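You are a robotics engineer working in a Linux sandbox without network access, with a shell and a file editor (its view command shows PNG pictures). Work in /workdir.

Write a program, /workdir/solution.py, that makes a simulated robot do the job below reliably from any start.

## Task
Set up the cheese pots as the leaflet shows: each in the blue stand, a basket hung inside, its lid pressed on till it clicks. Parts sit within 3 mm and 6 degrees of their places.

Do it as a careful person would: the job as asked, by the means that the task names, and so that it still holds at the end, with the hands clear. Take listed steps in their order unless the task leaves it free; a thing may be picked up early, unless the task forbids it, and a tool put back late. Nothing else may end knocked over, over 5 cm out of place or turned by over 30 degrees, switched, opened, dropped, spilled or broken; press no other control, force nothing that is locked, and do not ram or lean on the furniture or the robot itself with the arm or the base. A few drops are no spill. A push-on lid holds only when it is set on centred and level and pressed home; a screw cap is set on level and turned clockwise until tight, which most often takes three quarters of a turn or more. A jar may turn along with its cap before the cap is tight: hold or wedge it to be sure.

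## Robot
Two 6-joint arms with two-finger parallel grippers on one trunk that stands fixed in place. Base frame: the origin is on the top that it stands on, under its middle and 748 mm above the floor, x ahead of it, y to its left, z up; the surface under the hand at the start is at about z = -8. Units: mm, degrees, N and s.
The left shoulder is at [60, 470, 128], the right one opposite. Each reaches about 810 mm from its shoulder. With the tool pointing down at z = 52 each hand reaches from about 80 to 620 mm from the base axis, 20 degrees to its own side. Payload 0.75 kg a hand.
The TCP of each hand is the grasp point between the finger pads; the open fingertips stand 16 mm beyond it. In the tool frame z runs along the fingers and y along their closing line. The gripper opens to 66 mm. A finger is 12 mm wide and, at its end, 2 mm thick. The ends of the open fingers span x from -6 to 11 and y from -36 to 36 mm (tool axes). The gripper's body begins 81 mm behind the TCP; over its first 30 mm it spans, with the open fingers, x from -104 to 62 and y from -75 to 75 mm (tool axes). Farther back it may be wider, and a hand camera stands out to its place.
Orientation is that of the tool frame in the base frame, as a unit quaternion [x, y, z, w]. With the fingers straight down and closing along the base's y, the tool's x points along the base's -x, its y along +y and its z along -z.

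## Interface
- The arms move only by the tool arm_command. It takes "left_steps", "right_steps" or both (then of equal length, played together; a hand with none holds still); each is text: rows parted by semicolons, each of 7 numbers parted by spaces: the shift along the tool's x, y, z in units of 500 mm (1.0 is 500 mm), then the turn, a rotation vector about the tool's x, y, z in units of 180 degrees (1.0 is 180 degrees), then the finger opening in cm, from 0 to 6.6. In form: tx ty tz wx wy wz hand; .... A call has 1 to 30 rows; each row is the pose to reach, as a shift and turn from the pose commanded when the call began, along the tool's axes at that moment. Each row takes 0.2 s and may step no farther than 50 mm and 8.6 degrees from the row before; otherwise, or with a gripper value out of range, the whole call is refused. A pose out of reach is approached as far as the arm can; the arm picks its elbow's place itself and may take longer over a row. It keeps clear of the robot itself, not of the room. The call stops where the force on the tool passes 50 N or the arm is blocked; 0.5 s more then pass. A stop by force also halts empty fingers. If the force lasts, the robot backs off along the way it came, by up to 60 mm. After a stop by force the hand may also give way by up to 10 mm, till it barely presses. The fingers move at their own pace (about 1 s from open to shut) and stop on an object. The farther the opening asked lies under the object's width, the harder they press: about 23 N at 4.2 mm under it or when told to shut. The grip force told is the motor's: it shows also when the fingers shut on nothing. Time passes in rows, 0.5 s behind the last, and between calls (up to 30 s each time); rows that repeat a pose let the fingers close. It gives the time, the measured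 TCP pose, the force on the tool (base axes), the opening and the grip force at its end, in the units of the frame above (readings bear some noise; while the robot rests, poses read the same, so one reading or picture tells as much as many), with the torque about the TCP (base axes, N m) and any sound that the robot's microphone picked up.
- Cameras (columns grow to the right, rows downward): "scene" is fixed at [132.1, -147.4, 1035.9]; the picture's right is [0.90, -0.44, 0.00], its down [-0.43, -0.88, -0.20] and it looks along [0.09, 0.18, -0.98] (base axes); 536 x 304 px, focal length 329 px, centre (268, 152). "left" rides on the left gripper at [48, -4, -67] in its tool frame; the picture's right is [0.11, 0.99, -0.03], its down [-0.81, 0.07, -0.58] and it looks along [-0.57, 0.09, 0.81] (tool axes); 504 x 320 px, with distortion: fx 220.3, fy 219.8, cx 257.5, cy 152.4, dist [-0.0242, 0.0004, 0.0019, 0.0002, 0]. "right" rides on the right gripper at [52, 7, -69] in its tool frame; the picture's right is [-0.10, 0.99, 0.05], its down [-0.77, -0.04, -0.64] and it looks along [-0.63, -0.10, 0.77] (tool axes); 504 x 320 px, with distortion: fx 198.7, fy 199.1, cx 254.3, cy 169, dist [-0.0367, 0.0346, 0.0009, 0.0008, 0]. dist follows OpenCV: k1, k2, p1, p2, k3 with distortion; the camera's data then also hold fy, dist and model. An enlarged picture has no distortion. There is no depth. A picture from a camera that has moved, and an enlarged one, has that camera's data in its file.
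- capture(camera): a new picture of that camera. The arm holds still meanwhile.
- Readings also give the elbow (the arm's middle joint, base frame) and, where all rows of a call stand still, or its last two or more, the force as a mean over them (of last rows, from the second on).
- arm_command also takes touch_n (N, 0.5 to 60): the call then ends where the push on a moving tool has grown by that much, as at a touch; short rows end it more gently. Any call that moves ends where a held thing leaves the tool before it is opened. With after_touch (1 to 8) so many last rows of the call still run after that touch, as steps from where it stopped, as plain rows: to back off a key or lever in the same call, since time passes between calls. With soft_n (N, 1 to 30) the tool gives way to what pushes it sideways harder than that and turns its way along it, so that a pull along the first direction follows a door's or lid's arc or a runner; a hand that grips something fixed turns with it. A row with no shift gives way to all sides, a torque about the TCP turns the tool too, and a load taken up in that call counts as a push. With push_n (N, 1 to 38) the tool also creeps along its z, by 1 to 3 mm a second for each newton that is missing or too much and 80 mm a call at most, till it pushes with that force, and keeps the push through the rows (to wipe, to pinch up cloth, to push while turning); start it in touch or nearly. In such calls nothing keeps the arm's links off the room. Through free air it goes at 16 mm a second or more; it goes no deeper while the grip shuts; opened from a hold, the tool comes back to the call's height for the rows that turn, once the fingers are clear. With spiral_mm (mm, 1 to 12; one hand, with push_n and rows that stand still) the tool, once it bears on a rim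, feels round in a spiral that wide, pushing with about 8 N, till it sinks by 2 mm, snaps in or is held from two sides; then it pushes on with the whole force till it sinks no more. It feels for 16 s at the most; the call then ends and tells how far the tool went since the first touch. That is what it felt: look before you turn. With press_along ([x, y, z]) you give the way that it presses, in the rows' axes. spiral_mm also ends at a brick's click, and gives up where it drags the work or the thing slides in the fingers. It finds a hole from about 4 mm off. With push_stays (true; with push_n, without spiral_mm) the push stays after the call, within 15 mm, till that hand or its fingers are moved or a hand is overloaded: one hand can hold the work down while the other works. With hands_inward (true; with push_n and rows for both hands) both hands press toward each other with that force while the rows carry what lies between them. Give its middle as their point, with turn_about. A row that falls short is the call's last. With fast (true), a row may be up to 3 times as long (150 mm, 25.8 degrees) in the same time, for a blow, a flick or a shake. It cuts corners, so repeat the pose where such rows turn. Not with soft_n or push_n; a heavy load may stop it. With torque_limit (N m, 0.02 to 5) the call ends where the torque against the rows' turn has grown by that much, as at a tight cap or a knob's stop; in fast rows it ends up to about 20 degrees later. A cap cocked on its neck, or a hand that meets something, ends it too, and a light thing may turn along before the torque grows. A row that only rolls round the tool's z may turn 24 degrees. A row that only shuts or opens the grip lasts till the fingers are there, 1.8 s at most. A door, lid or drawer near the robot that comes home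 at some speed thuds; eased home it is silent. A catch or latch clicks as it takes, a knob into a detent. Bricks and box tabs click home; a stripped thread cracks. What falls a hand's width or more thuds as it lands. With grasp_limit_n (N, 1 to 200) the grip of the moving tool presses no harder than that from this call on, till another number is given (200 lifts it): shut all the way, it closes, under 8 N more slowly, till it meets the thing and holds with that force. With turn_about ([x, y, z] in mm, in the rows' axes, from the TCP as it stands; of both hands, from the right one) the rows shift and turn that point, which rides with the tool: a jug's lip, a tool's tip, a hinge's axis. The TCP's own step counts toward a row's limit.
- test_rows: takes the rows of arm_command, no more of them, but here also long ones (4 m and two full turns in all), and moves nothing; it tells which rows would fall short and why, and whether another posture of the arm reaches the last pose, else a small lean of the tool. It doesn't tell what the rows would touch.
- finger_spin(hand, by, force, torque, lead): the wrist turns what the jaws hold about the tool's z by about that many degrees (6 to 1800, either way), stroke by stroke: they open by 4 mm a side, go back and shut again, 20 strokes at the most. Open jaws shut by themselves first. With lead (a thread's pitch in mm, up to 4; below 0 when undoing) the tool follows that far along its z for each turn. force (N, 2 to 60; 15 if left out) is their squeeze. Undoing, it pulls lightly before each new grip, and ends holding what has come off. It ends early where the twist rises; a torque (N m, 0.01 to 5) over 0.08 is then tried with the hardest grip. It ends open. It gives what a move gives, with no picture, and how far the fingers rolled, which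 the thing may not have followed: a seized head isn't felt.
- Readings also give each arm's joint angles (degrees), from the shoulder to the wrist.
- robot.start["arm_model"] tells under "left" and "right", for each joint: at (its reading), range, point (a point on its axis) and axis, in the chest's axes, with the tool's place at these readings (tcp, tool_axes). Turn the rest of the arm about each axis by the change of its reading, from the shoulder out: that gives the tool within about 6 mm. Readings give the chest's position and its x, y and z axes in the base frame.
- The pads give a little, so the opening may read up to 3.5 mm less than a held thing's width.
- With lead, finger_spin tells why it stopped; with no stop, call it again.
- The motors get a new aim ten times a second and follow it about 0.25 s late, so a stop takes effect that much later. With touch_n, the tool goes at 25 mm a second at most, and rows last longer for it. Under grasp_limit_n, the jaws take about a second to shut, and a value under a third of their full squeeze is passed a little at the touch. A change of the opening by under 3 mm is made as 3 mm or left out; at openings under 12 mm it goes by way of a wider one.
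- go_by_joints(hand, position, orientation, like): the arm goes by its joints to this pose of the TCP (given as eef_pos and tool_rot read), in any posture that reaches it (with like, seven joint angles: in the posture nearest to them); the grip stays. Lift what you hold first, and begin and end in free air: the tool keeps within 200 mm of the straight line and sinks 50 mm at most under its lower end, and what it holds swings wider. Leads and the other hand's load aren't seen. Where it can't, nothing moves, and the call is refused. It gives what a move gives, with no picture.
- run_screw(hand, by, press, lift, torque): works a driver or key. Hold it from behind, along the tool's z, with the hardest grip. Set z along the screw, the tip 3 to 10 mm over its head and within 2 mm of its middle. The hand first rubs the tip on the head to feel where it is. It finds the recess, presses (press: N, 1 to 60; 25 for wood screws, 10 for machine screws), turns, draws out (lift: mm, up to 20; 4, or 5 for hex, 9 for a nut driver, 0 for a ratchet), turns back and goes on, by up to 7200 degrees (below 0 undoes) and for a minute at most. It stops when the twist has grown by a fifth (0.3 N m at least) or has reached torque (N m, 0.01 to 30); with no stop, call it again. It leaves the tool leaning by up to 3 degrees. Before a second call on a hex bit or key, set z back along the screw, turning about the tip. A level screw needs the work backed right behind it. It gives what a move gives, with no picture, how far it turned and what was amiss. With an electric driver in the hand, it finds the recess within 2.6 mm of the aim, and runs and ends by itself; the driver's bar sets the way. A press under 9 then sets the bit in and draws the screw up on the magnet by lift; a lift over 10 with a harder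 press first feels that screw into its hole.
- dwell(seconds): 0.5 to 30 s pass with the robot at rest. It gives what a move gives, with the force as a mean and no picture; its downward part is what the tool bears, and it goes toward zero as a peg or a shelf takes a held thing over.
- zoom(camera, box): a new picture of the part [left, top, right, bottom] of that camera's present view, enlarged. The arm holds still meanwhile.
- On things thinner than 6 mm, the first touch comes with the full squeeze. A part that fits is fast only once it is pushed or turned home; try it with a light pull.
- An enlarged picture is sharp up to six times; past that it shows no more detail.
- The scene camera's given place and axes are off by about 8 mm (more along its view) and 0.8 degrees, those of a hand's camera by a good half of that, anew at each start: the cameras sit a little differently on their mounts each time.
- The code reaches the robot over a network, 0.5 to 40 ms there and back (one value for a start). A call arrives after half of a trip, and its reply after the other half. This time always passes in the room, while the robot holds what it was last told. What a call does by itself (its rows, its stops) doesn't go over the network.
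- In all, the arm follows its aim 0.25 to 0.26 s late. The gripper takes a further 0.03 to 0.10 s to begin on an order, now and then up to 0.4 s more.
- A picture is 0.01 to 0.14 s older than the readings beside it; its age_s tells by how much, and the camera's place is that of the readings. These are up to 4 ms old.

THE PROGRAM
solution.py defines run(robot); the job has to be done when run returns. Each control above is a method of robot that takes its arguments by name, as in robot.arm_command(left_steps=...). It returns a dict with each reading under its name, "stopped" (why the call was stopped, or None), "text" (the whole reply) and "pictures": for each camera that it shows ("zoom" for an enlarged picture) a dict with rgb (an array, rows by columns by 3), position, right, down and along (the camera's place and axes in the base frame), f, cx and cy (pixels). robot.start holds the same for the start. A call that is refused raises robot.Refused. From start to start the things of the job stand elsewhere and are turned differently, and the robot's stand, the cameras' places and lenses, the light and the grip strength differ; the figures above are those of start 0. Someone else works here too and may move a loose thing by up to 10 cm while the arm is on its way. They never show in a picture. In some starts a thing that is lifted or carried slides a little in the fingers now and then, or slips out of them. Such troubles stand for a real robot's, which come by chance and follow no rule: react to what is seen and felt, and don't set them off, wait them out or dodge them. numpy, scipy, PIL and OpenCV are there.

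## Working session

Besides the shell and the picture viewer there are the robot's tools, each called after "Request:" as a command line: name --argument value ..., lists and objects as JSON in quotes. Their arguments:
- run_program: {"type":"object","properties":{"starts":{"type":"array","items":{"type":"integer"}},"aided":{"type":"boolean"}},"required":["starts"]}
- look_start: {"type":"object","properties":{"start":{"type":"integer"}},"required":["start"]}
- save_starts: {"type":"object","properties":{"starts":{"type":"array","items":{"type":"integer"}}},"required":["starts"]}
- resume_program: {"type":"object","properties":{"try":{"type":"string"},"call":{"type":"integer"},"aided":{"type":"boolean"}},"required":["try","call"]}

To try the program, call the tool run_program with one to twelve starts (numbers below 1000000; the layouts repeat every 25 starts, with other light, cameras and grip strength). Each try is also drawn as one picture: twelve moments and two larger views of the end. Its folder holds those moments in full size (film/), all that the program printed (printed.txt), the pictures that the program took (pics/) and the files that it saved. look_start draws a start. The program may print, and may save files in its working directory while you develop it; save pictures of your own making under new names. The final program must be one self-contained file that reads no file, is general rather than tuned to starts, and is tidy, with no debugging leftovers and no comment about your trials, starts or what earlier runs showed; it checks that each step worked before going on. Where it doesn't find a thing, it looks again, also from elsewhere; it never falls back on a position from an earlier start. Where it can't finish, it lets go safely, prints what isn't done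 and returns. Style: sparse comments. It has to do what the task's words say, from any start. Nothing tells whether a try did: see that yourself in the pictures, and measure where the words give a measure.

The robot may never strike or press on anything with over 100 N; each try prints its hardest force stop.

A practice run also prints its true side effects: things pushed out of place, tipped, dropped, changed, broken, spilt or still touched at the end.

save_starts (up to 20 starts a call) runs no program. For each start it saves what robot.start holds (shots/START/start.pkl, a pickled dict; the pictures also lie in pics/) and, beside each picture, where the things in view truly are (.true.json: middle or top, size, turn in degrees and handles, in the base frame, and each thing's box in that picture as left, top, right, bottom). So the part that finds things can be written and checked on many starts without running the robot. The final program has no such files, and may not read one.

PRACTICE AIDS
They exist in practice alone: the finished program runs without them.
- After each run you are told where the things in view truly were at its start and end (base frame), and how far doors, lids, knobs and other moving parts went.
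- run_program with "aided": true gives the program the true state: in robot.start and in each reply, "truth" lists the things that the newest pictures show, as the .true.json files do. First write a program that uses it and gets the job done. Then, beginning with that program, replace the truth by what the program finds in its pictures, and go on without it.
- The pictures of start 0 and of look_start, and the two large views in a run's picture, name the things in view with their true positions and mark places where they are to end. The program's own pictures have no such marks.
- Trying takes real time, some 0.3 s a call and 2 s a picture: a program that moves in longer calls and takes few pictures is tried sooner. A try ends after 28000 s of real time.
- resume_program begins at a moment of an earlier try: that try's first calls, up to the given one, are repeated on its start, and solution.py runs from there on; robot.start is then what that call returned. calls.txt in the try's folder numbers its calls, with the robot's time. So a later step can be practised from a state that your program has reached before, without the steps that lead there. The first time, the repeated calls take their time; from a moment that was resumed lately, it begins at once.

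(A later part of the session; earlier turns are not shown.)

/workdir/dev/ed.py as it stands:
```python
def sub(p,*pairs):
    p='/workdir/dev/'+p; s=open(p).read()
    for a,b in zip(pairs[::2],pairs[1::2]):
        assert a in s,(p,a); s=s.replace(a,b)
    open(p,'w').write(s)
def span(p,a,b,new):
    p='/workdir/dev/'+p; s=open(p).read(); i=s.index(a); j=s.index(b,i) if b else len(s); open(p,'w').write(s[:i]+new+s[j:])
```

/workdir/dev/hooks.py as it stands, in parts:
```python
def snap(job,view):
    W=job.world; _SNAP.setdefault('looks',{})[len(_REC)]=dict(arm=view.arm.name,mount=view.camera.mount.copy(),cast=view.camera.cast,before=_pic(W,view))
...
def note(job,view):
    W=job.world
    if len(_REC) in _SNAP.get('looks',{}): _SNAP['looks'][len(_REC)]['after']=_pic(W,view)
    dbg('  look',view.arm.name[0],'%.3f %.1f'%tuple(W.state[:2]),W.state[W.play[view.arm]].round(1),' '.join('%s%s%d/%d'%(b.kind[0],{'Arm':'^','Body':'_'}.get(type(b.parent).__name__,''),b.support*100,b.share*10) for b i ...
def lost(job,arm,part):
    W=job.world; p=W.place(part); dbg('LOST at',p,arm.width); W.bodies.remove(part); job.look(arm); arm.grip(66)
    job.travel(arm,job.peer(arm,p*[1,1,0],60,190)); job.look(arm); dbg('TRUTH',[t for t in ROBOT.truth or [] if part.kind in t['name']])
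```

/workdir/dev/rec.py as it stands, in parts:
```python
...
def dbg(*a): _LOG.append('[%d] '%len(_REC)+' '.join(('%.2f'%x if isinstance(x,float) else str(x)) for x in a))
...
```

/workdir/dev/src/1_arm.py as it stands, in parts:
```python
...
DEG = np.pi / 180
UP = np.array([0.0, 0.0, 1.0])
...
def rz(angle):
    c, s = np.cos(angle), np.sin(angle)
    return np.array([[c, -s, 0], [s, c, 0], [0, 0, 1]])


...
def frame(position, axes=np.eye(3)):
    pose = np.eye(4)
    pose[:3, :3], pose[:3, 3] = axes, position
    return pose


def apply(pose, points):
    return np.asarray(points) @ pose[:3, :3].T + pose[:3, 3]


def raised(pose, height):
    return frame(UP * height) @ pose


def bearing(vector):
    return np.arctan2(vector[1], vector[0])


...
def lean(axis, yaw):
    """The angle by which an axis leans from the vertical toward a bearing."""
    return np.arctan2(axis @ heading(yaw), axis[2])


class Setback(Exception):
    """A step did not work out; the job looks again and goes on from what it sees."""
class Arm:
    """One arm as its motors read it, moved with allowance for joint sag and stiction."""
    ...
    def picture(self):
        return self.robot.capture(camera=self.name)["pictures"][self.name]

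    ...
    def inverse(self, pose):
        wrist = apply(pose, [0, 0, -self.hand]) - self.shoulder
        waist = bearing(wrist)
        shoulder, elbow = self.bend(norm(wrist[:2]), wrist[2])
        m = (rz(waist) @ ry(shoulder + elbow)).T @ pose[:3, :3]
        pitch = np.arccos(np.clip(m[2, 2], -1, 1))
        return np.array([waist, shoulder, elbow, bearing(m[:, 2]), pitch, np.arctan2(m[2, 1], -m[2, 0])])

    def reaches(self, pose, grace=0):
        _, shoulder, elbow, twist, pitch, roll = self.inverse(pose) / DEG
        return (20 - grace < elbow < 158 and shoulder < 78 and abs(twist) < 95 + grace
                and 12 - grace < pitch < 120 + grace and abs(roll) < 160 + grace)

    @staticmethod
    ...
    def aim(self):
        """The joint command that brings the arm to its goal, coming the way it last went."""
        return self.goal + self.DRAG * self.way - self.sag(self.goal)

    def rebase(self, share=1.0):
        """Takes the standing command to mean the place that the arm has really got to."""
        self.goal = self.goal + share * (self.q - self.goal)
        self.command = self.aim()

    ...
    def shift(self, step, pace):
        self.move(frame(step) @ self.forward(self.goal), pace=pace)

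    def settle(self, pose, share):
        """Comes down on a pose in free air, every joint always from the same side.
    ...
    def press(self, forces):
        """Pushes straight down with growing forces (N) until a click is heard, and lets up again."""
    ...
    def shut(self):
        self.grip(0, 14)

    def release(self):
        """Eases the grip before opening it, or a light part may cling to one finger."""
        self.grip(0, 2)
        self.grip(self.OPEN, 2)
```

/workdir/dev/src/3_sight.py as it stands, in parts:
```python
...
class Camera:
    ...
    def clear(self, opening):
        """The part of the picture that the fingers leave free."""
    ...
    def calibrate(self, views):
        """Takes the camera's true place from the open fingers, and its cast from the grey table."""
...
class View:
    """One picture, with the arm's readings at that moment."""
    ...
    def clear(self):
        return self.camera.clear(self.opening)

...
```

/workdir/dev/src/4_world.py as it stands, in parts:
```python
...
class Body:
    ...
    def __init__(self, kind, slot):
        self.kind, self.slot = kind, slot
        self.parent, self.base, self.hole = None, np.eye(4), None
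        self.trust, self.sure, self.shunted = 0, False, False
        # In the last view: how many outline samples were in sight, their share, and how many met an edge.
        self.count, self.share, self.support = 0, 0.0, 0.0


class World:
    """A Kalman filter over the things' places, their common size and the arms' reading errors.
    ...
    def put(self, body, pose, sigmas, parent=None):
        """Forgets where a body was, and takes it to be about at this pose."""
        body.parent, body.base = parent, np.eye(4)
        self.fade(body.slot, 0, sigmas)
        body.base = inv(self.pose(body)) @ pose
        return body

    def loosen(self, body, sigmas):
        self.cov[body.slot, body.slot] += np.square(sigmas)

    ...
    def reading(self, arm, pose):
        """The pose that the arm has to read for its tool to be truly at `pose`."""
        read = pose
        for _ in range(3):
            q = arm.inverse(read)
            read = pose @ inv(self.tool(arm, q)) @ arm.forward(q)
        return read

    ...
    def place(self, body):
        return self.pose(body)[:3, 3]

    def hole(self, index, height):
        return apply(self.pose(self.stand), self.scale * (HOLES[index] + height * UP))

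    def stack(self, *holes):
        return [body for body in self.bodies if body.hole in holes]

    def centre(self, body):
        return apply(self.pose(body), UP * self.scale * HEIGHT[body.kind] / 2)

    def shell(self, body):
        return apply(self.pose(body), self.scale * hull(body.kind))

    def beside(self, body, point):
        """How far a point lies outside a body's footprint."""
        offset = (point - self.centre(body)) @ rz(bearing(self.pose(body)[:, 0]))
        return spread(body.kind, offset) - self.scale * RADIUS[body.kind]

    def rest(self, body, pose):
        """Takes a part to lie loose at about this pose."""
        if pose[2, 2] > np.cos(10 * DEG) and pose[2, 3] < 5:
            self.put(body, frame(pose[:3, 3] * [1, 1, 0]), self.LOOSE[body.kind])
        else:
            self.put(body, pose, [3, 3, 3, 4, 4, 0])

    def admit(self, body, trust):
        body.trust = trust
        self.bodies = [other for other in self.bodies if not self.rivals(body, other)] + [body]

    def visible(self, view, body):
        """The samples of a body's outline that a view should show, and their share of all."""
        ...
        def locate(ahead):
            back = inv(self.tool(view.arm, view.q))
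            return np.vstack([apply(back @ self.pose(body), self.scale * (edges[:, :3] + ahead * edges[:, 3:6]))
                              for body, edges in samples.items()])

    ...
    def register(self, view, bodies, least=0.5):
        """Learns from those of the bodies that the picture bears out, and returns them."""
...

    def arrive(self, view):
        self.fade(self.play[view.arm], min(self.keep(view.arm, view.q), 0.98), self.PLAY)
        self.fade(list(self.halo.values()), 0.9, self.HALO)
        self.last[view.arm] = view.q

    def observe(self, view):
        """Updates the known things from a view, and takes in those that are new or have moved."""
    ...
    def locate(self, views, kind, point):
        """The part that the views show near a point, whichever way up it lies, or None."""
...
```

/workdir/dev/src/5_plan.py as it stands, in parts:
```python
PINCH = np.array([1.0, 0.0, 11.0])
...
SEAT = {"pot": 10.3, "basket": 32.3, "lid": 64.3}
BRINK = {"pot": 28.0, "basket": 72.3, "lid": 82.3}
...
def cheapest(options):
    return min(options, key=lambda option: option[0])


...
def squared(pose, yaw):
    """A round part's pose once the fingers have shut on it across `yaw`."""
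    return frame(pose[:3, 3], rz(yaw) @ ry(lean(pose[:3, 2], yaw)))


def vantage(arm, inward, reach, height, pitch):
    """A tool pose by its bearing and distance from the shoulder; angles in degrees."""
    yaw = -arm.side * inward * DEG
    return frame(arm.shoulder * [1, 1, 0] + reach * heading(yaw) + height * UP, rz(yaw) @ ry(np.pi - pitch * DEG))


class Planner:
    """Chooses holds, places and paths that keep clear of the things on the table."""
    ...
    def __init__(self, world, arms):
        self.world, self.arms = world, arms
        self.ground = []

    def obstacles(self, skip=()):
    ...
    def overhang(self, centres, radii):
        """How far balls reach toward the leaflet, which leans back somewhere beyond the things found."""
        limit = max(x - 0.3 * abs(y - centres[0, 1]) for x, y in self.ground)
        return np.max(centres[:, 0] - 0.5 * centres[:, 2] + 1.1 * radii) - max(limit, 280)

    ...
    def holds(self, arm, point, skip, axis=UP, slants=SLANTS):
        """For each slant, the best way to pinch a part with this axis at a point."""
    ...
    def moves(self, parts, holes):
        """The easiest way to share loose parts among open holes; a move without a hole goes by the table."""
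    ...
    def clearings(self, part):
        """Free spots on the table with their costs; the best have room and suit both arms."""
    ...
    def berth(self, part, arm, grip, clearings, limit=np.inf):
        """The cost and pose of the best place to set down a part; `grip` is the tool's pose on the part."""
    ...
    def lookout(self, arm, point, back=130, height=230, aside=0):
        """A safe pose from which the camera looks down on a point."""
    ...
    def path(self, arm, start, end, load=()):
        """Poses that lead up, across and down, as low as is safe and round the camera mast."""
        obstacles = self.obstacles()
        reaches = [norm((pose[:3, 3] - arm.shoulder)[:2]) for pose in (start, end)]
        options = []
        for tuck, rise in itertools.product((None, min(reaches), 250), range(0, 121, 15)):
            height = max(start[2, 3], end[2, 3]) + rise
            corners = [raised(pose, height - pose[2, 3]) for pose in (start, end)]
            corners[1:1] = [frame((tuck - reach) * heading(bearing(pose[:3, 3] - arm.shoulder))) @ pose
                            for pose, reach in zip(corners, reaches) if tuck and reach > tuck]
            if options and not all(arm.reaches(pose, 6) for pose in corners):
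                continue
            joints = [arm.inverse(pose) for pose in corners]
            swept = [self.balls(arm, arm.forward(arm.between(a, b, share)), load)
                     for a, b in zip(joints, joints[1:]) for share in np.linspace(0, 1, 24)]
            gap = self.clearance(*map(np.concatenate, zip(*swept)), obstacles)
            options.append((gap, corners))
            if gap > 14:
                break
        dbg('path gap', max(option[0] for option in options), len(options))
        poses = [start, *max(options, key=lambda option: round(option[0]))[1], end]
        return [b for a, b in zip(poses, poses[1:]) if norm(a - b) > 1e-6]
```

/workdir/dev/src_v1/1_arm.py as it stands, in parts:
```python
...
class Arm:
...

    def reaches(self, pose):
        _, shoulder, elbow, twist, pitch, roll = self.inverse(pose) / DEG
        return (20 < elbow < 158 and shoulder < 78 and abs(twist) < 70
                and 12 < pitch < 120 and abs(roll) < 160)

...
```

```bash
cd /workdir/dev; python3 - <<'E'
from ed import *
sub('src/1_arm.py','''    def reaches(self, pose, grace=0):
        _, shoulder, elbow, twist, pitch, roll = self.inverse(pose) / DEG
        return (20 - grace < elbow < 158 and shoulder < 78 and abs(twist) < 95 + grace
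                and 12 - grace < pitch < 120 + grace and abs(roll) < 160 + grace)
''','''    def reaches(self, pose):
        _, shoulder, elbow, twist, pitch, roll = self.inverse(pose) / DEG
        return 20 < elbow < 158 and shoulder < 78 and abs(twist) < 95 and 12 < pitch < 120 and abs(roll) < 160
''','pitch = np.arccos(np.clip(m[2, 2], -1, 1))','pitch = np.arccos(np.clip(m[2, 2], np.cos(124 * DEG), 1))')
sub('src/5_plan.py','''            if options and not all(arm.reaches(pose, 6) for pose in corners):
                continue
''','',
'''        self.ground = []
''','''        self.ground = [(0, 0)]

    def vouch(self, body):
        """Counts a thing as real, and so the table round it as free of the leaflet."""
        body.sure = True
        x, y, _ = self.world.centre(body)
        self.ground.append((x + (140 if body.kind == "stand" else 40), y))
''')
E
cat > src/6_job.py <<'E'


class Job:
    PARK = (0, 220, 220, 0)
    SURVEY = [(5, 240, 260, -15), (55, 240, 260, -15), (105, 240, 260, -15), (90, 240, 270, 20),
              (65, 260, 270, 22), (42, 260, 270, 20), (12, 240, 270, 15)]

    def __init__(self, robot):
        self.arms = [Arm(robot, name) for name in ("left", "right")]
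        self.world = World(self.arms)
        self.planner = Planner(self.world, self.arms)
        self.active = self.arms[0]
        self.clues, self.searches = [], dict.fromkeys(PIECES, 0)
        self.clicked, self.redone = set(), set()

    def loose(self, kind, sure=True):
        return [body for body in self.world.bodies if body.kind == kind and not body.parent and body.sure == sure]

    def vacant(self, kind):
        return sorted(set(range(len(HOLES))) - {body.hole for body in self.world.bodies if body.kind == kind})

    def missing(self, kind):
        return len(self.loose(kind)) < len(self.vacant(kind))

    def held(self, arm):
        return [body for body in self.world.bodies if body.parent is arm]

    def nearest(self, point):
        return min(self.arms, key=lambda arm: norm(point - arm.shoulder) - 60 * (arm is self.active))

    def forget(self, part):
        self.clues.append(self.world.centre(part))
        self.world.bodies = [body for body in self.world.bodies if body is not part]

    def travel(self, arm, pose):
        world = self.world
        if self.active is not arm:
            self.park()
        self.active = arm
        load = [np.pad(apply(inv(world.tool(arm)), world.shell(part)), ((0, 0), (0, 1))) for part in self.held(arm)]
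        path = self.planner.path(arm, world.tool(arm, arm.goal), pose, load)
        arm.move(*(world.reading(arm, pose) for pose in path), pace=12 if load else 28)

    def park(self):
        self.travel(self.active, vantage(self.active, *self.PARK))

    def view(self, arm):
        return View(arm, arm.picture()["rgb"])

    def look(self, arm, target=None):
        """Takes a picture and learns from it; it is a setback if the target is not where it was."""
        world, view = self.world, self.view(arm)
        for part in self.held(arm):
            world.loosen(part, [1, 0.1, 1.5, 0.2, 1.5, 0])
        snap(self, view)
        seen = world.observe(view)
        for part in set(self.held(arm)) - set(seen):
            world.follow(view, part, [5, 0.3, 8, 1, 8, 0])
        note(self, view)
        if target is world.stand and target not in seen and not world.follow(view, target, [5, 5, 0, 0, 0, 3]):
            target.sure = False
            raise Setback("the stand is not where it was")
        if target not in (None, world.stand, *seen) and target.share > 0.25:
            self.forget(target)
            raise Setback(f"the {target.kind} is not where it was")
        return view

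    def peer(self, arm, point, *stance):
        self.travel(arm, self.planner.lookout(arm, point, *stance))
        return self.look(arm)

    def find_stand(self, arm, near, anew):
        views = []
        for stance in ((150, 230), (70, 170), (110, 260, 110), (110, 260, -110), (30, 260)):
            self.travel(arm, self.planner.lookout(arm, near, *stance))
            views.append(self.view(arm))
            if len(views) > 1 and self.world.find_stand(views, anew):
                self.world.admit(self.world.stand, 3)
                self.planner.vouch(self.world.stand)
                return views
        raise Setback("the stand is not in sight")

    def survey(self):
        """Looks over the whole table with both hands, and maps it starting from the stand."""
        world, views = self.world, []
        for arm in self.arms:
            arm.move(raised(arm.pose, max(0, 200 - arm.pose[2, 3])), vantage(arm, *self.PARK))
        for arm in self.arms:
            for spot in self.SURVEY:
                arm.move(vantage(arm, *spot))
                views.append(self.view(arm))
            arm.camera.calibrate(views[-len(self.SURVEY):])
        spots = [(-score, pose[:3, 3]) for view in views
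                 for score, pose in view.spot("stand", world.tool(view.arm, view.q), 1.0)]
        _, near = cheapest(spots + [(0, np.array([260.0, 0, 0]))])
        for arm in self.arms:
            views += self.find_stand(arm, near, anew=not world.bodies)
        for view in sorted(views, key=lambda view: -world.visible(view, world.stand)[1]):
            world.observe(view)
            note(self, view)
        for kind in PIECES:
            for part in sorted(self.loose(kind, sure=False), key=lambda body: -body.trust)[:len(HOLES)]:
                if part.trust > 1:
                    self.planner.vouch(part)

    def inspect(self, kind, point):
        """Looks closely from three sides at what may be a part, and takes it in if it is one."""
        world, arm = self.world, self.nearest(point)
        dbg('INSPECT', kind, point)
        views = [self.peer(arm, point, *stance) for stance in ((0, 170, 100), (80, 150), (0, 170, -100))]
        world.bodies = [body for body in world.bodies if body.sure or world.beside(body, point) > 20]
        blobs = [blob for blob in world.blobs(views, kind) if norm((blob - point)[:2]) < 70]
        part = world.locate(views, kind, [*blobs, point][0])
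        if part and not any(body.kind == kind and norm(world.centre(body) - world.centre(part)) < 15
                            for body in world.bodies if body.sure):
            world.admit(part, 3)
            self.planner.vouch(part)
            dbg('FOUND', kind, world.centre(part), world.pose(part)[:3, 2], 'true', truly(kind, world.centre(part)))

    def search(self, kind):
        """Looks for missing parts: first where one was last known, then all over the table."""
        world, tried = self.world, []
        stations = [(self.nearest(clue), clue, aside) for aside in (0, 130, -130) for clue in self.clues[::-1]]
        stations += [(arm, np.array([x, arm.side * y, 0]), 90 * self.searches[kind]) for arm in self.arms for x, y in
                     ((200, 250), (-20, 200), (150, 20), (330, 0), (480, 120), (480, 330), (400, 520), (200, 520))]
        self.searches[kind] += 1
        for station in [None, *stations]:
            leads = []
            if station:
                view = self.peer(*station[:2], 110, 230, station[2])
                leads = [blob for blob in world.blobs([view], kind) if self.planner.overhang(blob[None], 0) < 100]
                dbg('blobs', kind, *leads)
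                leads = [blob for blob in leads[:3] if world.locate([view], kind, blob)]
            for point in [world.centre(part) for part in self.loose(kind, sure=False)] + leads:
                if self.missing(kind) and sum(norm((point - old)[:2]) < 35 for old in tried) < 2:
                    tried.append(point)
                    self.inspect(kind, point)
            if not self.missing(kind):
                self.clues, self.searches[kind] = [], 0
                return

    def align(self, arm, target, aim, tolerance):
        """Settles where `aim()` wants the tool, looking at the target each time; gives what is left to go."""
        for attempt in range(6):
            arm.settle(self.world.reading(arm, aim()), 0.7 if attempt else 0.85)
            self.look(arm, target)
            pose = aim()
            miss = apply(pose, PINCH) - apply(self.world.tool(arm), PINCH)
            dbg('align', attempt, miss @ rz(bearing(pose[:3, 1]) - np.pi / 2), 'read', (self.world.reading(arm, pose) - arm.pose)[:3, 3])
            if abs(miss @ pose[:3, 1]) < tolerance * (1 + 0.1 * attempt) and norm(miss[:2]) < 2.5:
                break
        arm.rebase()
        return miss

    def pick(self, part, hold):
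        world, arm, kind = self.world, hold.arm, part.kind
        start, pose = world.centre(part), world.pose(part)
        top = start[2] + abs(pose[2, 2]) * world.scale * HEIGHT[kind] / 2 + 20 * norm(pose[:2, 2])
        depth = top + 15 - apply(hold.pose, PINCH)[2]
        width = 2 * world.scale * RADIUS[kind]
        self.clues = [start]
        self.travel(arm, raised(hold.pose, depth + 35))
        self.look(arm, part)
        miss = self.align(arm, part, lambda: frame(world.centre(part) - start + depth * UP) @ hold.pose,
                          np.clip((arm.OPEN - width) / 4, 0.5, 1.5))
        arm.shift(miss - depth * UP, 5)
        dbg('down', (inv(world.tool(arm)) @ frame(world.centre(part) - start) @ hold.pose)[:3, 3], arm.force)
        arm.shut()
        dbg('grip', arm.width, width)
        if not 2 * world.scale * PIECES[kind][0][0][0] - 5 < arm.width < width + 4:
            self.forget(part)
            raise Setback(f"missed the {kind}")
        tool = world.tool(arm)
        pushed = tool[:3, 1] * ((apply(tool, PINCH) - world.centre(part)) @ tool[:3, 1])
        world.put(part, frame(pushed) @ squared(world.pose(part), hold.yaw), [1.5, 0.7, 1.5, 1, 2, 0], arm)
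        arm.shift(UP * 30, 6)
        self.look(arm, None)
        dbg('held', world.state[part.slot], part.support, arm.width)

    def holding(self, part, pose):
        """The tool pose that holds the part at a pose."""
        return pose @ inv(self.world.pose(part)) @ self.world.tool(part.parent)

    def set_down(self, part):
        world, planner, arm = self.world, self.planner, part.parent
        _, pose = planner.berth(part, arm, self.holding(part, np.eye(4)), planner.clearings(part))
        if pose is None:
            raise Setback(f"no room to set the {part.kind} down")
        dbg('SETDOWN', pose[:3, 3], pose[:3, 2], arm.inverse(self.holding(part, pose)) / DEG)
        self.travel(arm, self.holding(part, raised(pose, 35)))
        self.look(arm)
        miss = self.align(arm, None, lambda: self.holding(part, raised(pose, 14)), 3)
        arm.shift(miss - 15 * UP, 3)
        dbg('lowest', world.shell(part)[:, 2].min(), arm.force)
        world.rest(part, pose if pose[2, 2] < 0.7 else frame(pose[:3, 3] * [1, 1, 0]))
        part.shunted = True
        arm.release()
        arm.shift(UP * 60, 7)

    def shunt(self, part):
        """Moves a part to a better spot, or first a neighbour that hems it in."""
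        world = self.world
        options = [(*self.planner.shunt(part), part)]
        for body in world.bodies if options[0][0] > 40 else ():
            if body in self.loose(body.kind) and body not in (part, world.stand) and not body.shunted:
                if (gap := world.beside(body, world.centre(part))) < 65:
                    cost, hold = self.planner.shunt(body)
                    options.append((cost + 35 + gap / 5, hold, body))
        cost, hold, body = cheapest(options)
        dbg('SHUNT', body.kind, world.centre(body), [option[0] for option in options], hold and (hold.arm.name, hold.arm.inverse(hold.pose) / DEG, hold.pose[:3, 2]))
        if hold is None:
            self.forget(part)
            raise Setback(f"no way to take hold of the {part.kind}")
        self.pick(body, hold)
        self.set_down(body)

    def insert(self, part, hole, yaw):
        world, arm, kind = self.world, part.parent, part.kind

        def brink(above=0):
            tops = [apply(world.pose(body), UP * world.scale * HEIGHT[body.kind]) for body in world.stack(hole)]
            middle = world.hole(hole, BRINK[kind])
            return frame([*np.mean(tops or [middle], axis=0)[:2], middle[2] + above], rz(yaw))

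        self.travel(arm, self.holding(part, brink(24)))
        self.look(arm, world.stand)
        dbg('held', world.state[part.slot], part.support, arm.width)
        arm.clicked = False
        for _ in range(4):
            miss = self.align(arm, world.stand, lambda: self.holding(part, brink(8)), 0.8)
            arm.shift(miss - 20 * UP, 3)
            dbg('entry', (world.place(part) - brink()[:3, 3]) @ rz(yaw), arm.force)
            if world.place(part)[2] < brink(-5)[2, 3] or arm.force[2] < 3.5:
                break
            dbg('BLOCKED', (world.place(part) - brink()[:3, 3]) @ rz(yaw), arm.force)
            arm.shift(UP * 20, 6)
            self.look(arm)
        else:
            raise Setback(f"the {kind} does not go in")
        arm.shift(-UP * (world.scale * (BRINK[kind] - SEAT[kind]) - 9), 4)
        dbg('in', (world.place(part) - world.hole(hole, SEAT[kind])) @ rz(yaw), arm.force)
        if kind == "lid" and not arm.clicked:
            arm.press([9])
        if kind == "lid" and arm.clicked:
            self.clicked.add(hole)
        self.seat(part, hole)
        arm.release()
        arm.shift(UP * 60, 7)
        self.check(arm, [part])

    def seat(self, part, hole):
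        world = self.world
        part.hole = hole
        world.put(part, frame(world.hole(hole, SEAT[part.kind] + 1)), [0.8, 0.8, 1, 1.5, 1.5, 0], world.stand)
        world.loosen(world.stand, [0.5, 0.5, 0, 0, 0, 0.3])

    def check(self, arm, parts):
        """Makes sure that parts sit in their places, looking from elsewhere if need be."""
        world = self.world
        for stance in (None, (60, 170), (20, 180, 90), (20, 180, -90)):
            if stance:
                point = world.centre(parts[0])
                self.peer(self.nearest(point), point, *stance)
            else:
                self.look(arm, world.stand)
            for part in parts: dbg('placed', part.kind, world.state[part.slot], part.support)
            parts = [part for part in parts if part.share < 0.3 or part.support < 0.65
                     or norm(world.state[part.slot[:3]]) > 3 or norm(world.state[part.slot[3:]]) > 4.5]
            if not parts:
                return
        for part in parts:
            self.forget(part)
        raise Setback(f"a {parts[0].kind} does not sit right")

    def press_home(self, lid):
        """Presses the middle of a lid with the shut fingertips."""
        world, planner = self.world, self.planner
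        start = world.centre(lid)
        top = start + UP * (world.scale * HEIGHT["lid"] / 2 + 6)
        _, arm, pose = cheapest((hold.cost + extra + 3 * (arm is not self.active), arm, hold.pose) for arm in self.arms
                                for hold, extra in zip(planner.holds(arm, top, world.stack(lid.hole)), planner.AWKWARD))
        self.travel(arm, raised(pose, 30))
        self.look(arm, world.stand)
        arm.shut()
        miss = self.align(arm, None, lambda: frame(world.centre(lid) - start + 10 * UP) @ pose, 2.5)
        arm.clicked = False
        arm.shift(miss - 12 * UP, 3)
        try:
            arm.press([12, 20, 27, 34, 40, 45])
        finally:
            self.clicked |= {lid.hole} if arm.clicked else set()
        arm.shift(UP * 40, 8)
        arm.release()
        dbg('pressed', arm.clicked)
        if not arm.clicked and lid.hole not in self.redone:
            self.redone.add(lid.hole)
            self.forget(lid)
            raise Setback("a lid did not click")
        lid.pressed = True
        self.seat(lid, lid.hole)
        self.check(arm, [lid])

    def free_hand(self):
        """After a setback: sets down what is still held, and lifts the hand clear."""
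        arm = self.active
        for part in self.held(arm):
            if arm.width < 25:
                self.forget(part)
        if arm.opening < arm.OPEN and arm.width > 25 and not self.held(arm):
            arm.release()
        if arm.pose[2, 3] < 140:
            arm.shift(UP * 35, 6)
        if self.world.bodies and not self.world.stand.sure:
            self.find_stand(arm, self.world.place(self.world.stand), anew=True)
        for part in self.held(arm):
            self.look(arm)
            self.set_down(part)
        if arm.opening < arm.OPEN:
            arm.release()

    def advance(self, kind):
        """Brings one more part of a kind to its place, or a step nearer to it."""
        world, holes = self.world, self.vacant(kind)
        parts = sorted(self.loose(kind), key=lambda part: -part.trust)[:len(holes)]
        fallen = [part for part in parts if world.pose(part)[2, 2] < 0.7]
        if fallen:
            return self.shunt(fallen[0])
        move = min(self.planner.moves(parts, holes), key=lambda move: (
            world.place(move.part)[2] < 5, move.cost > Planner.RELAY and move.cost,
            move.hold.arm is not self.active, -move.hold.pose[2, 2]))
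        dbg('MOVE', kind, move.cost, world.place(move.part), move.hole, move.hold.arm.name, -lean(-move.hold.pose[:3, 2], move.hold.yaw) / DEG, (move.hold.yaw - bearing(world.place(move.part) - move.hold.arm.shoulder)) / DEG)
        if move.hole is None:
            return self.shunt(move.part)
        self.pick(move.part, move.hold)
        self.insert(move.part, move.hole, move.yaw)

    def step(self):
        """Does what is due next; gives False once nothing more can be done."""
        world = self.world
        if not world.bodies:
            self.survey()
        for kind in PIECES:
            if self.missing(kind) and not self.searches[kind]:
                self.search(kind)
        lids = [body for body in world.bodies if body.kind == "lid" and body.parent is world.stand]
        for lid in lids:
            if lid.hole not in self.clicked and not lid.pressed:
                self.press_home(lid)
        for kind in filter(self.vacant, PIECES):
            if self.loose(kind):
                self.advance(kind)
            elif self.searches[kind] < 2:
                self.search(kind)
            else:
                return False
            return True
        self.travel(self.active, self.planner.lookout(self.active, world.place(world.stand), 70, 190))
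        for lid in lids:
            self.seat(lid, lid.hole)
        self.check(self.active, lids)
        return False

    def run(self):
        setbacks, upset, busy = 0, False, True
        for count in range(60):
            try:
                if upset:
                    self.free_hand()
                    upset = False
                busy = busy and setbacks < 16 and count < 55 and self.step()
                if not busy:
                    self.park()
                    break
            except Setback as setback:
                print("Setback:", setback)
                dbg('SETBACK', setback)
                setbacks, upset = setbacks + 1, True
        undone = [f"{len(self.vacant(kind))} {kind}(s) not in place" for kind in filter(self.vacant, PIECES)]
        if len(self.clicked) < len(HOLES):
            undone.append(f"{len(HOLES) - len(self.clicked)} lid(s) not heard to click")
        print("Not done: " + ", ".join(undone) if undone else "Done: all pots are set up.")
        dbg('END', undone)


def run(robot):
    Job(robot).run()
E
python3 - <<'E'
from ed import *
sub('src/4_world.py','self.trust, self.sure, self.shunted = 0, False, False','self.trust, self.sure, self.shunted, self.pressed = 0, False, False, False',
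'''    def arrive(self, view):''','''    def follow(self, view, body, sigmas):
        """Whether a body that was not found in its place is found near it."""
        before = self.cov.copy()
        self.loosen(body, sigmas)
        found = self.register(view, [body], 0.65)
        if not found:
            self.cov = before
        return bool(found)

    def arrive(self, view):''')
span('hooks.py','def lost(',None,'''def truly(kind,p):
    T=[t for t in ROBOT.truth or [] if t['name'].split()[-1]==kind]
    t=T and min(T,key=lambda t:norm(np.array(t['centre'][:2])-p[:2]))
    return t and (t['centre'],t['tilt'])
''')
E
cat > rep.sh <<'E'
#!/bin/bash
for d in $(ls -dv /workdir/runs/$1_*); do echo "== $(basename $d) moves $(grep -c MOVE $d/dbg.txt) snaps $(grep -c "'snap'" $d/dbg.txt) aligns $(grep -c ' align' $d/dbg.txt)"; grep -E "REPLY|BLOCKED|SETBACK|INSPECT|FOUND|SHUNT|SETDOWN|DROP|END \['|MOVE.*None|Error|placed.* 0\.[0-6].$|path gap (-|[0-7]\.)" $d/dbg.txt | grep -v -E "'heard': 'snap'}|REPLY \{'stopped'" | tr -s ' ' | cut -c1-${2:-150}; done
E
./mk.sh hooks.py rec.py
```

```text
(no output)
```

Request:
run_program --starts '[5,8]' --aided true

```text
start 5: the program ran to its end; ended at 663 s after 359 calls; force stops 0; side effects: none; picture: runs/020_start5/film.png
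truly, at the start (base frame, mm): blue stoneware stand middle [253.0, -88.0, 10.0], turned -94.0 degrees; brown cheese pot middle [178.0, 91.0, 28.0], turned -17.0 degrees; white draining basket middle [147.0, 175.0, 22.0], turned 180.0 degrees; brown cheese pot middle [325.0, -489.0, 28.0], turned -74.0 degrees; white draining basket middle [395.0, -330.0, 22.0], turned 134.0 degrees; brown cheese pot middle [252.0, -322.0, 28.0], turned 29.0 degrees; white draining basket middle [474.0, -258.0, 22.0], turned 158.0 degrees; brown cheese pot middle [372.0, 306.0, 28.0], turned -41.0 degrees; white draining basket middle [290.0, 78.0, 22.0], turned 26.0 degrees; green lid middle [267.0, 206.0, 7.0], turned 24.0 degrees; green lid middle [454.0, 156.0, 7.0], turned -121.0 degrees; green lid middle [421.0, 58.0, 7.0], turned -176.0 degrees; green lid middle [448.0, -101.0, 7.0], turned 39.0 degrees; cheese pot leaflet middle [636.0, -14.0, 119.0], turned -83.0 degrees; draining rack middle [637.0, -513.0, 5.0], turned -90.0 degrees
truly, at the end (base frame, mm): blue stoneware stand middle [253.0, -88.0, 10.0], turned -94.0 degrees; brown cheese pot middle [203.0, -132.0, 39.0], turned -29.0 degrees; brown cheese pot middle [303.0, -44.0, 39.0], turned -10.0 degrees; brown cheese pot middle [296.0, -139.0, 39.0], turned 45.0 degrees; brown cheese pot middle [211.0, -37.0, 39.0], turned -95.0 degrees; green lid middle [203.0, -132.0, 75.0], turned 0.0 degrees; green lid middle [303.0, -44.0, 75.0], turned -147.0 degrees; green lid middle [211.0, -37.0, 75.0], turned 161.0 degrees; green lid middle [296.0, -139.0, 75.0], turned 49.0 degrees; white whey tray middle [563.0, 431.0, 6.0], turned -83.0 degrees; draining rack middle [637.0, -513.0, 5.0], turned -90.0 degrees
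Setback: the pot is not where it was
Done: all pots are set up.

start 8: the program ran to its end; ended at 551 s after 294 calls; force stops 0; side effects: none; picture: runs/020_start8/film.png
truly, at the start (base frame, mm): blue stoneware stand middle [223.0, 33.0, 11.0], turned -94.0 degrees; brown cheese pot middle [376.0, 40.0, 28.0], turned 70.0 degrees; white draining basket middle [154.0, 194.0, 22.0], turned -38.0 degrees; brown cheese pot middle [290.0, -248.0, 28.0], turned 20.0 degrees; white draining basket middle [59.0, -291.0, 22.0], turned 1.0 degrees; brown cheese pot middle [141.0, -179.0, 28.0], turned -115.0 degrees; white draining basket middle [393.0, -96.0, 22.0], turned 101.0 degrees; brown cheese pot middle [109.0, 283.0, 28.0], turned -47.0 degrees; white draining basket middle [205.0, 410.0, 22.0], turned -106.0 degrees; green lid middle [329.0, 169.0, 8.0], turned 83.0 degrees; green lid middle [297.0, 285.0, 8.0], turned 163.0 degrees; green lid middle [283.0, -122.0, 8.0], turned -85.0 degrees; green lid middle [202.0, -380.0, 8.0], turned 25.0 degrees; cheese pot leaflet middle [534.0, 22.0, 133.0], turned -90.0 degrees; draining rack middle [487.0, -468.0, 8.0], turned -84.0 degrees
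truly, at the end (base frame, mm): blue stoneware stand middle [223.0, 33.0, 11.0], turned -94.0 degrees; brown cheese pot middle [272.0, 73.0, 39.0], turned 62.0 degrees; brown cheese pot middle [175.0, -8.0, 39.0], turned 51.0 degrees; brown cheese pot middle [265.0, -15.0, 39.0], turned -124.0 degrees; brown cheese pot middle [183.0, 80.0, 39.0], turned -43.0 degrees; green lid middle [183.0, 80.0, 73.0], turned 59.0 degrees; green lid middle [272.0, 73.0, 73.0], turned 133.0 degrees; green lid middle [175.0, -8.0, 73.0], turned -67.0 degrees; green lid middle [265.0, -15.0, 73.0], turned 57.0 degrees; white whey tray middle [460.0, 471.0, 7.0], turned -78.0 degrees; draining rack middle [487.0, -468.0, 8.0], turned -84.0 degrees
Done: all pots are set up.
```

```bash
cd /workdir/dev; ./rep.sh 020 200
```

```text
== 020_start5 moves 13 snaps 4 aligns 41
[109] SETBACK the pot is not where it was
[110] INSPECT pot [365.82 390.39 32.34]
[116] FOUND pot [366.24 391.83 32.35] [0. 0. 1.] true ([361.0, 398.0, 28.0], 0)
== 020_start8 moves 12 snaps 4 aligns 31
[100] INSPECT lid [326.74 168.76 10.79]
[106] FOUND lid [328.81 171.36 10.8 ] [0. 0. 1.] true ([329.0, 169.0, 8.0], 0)
```

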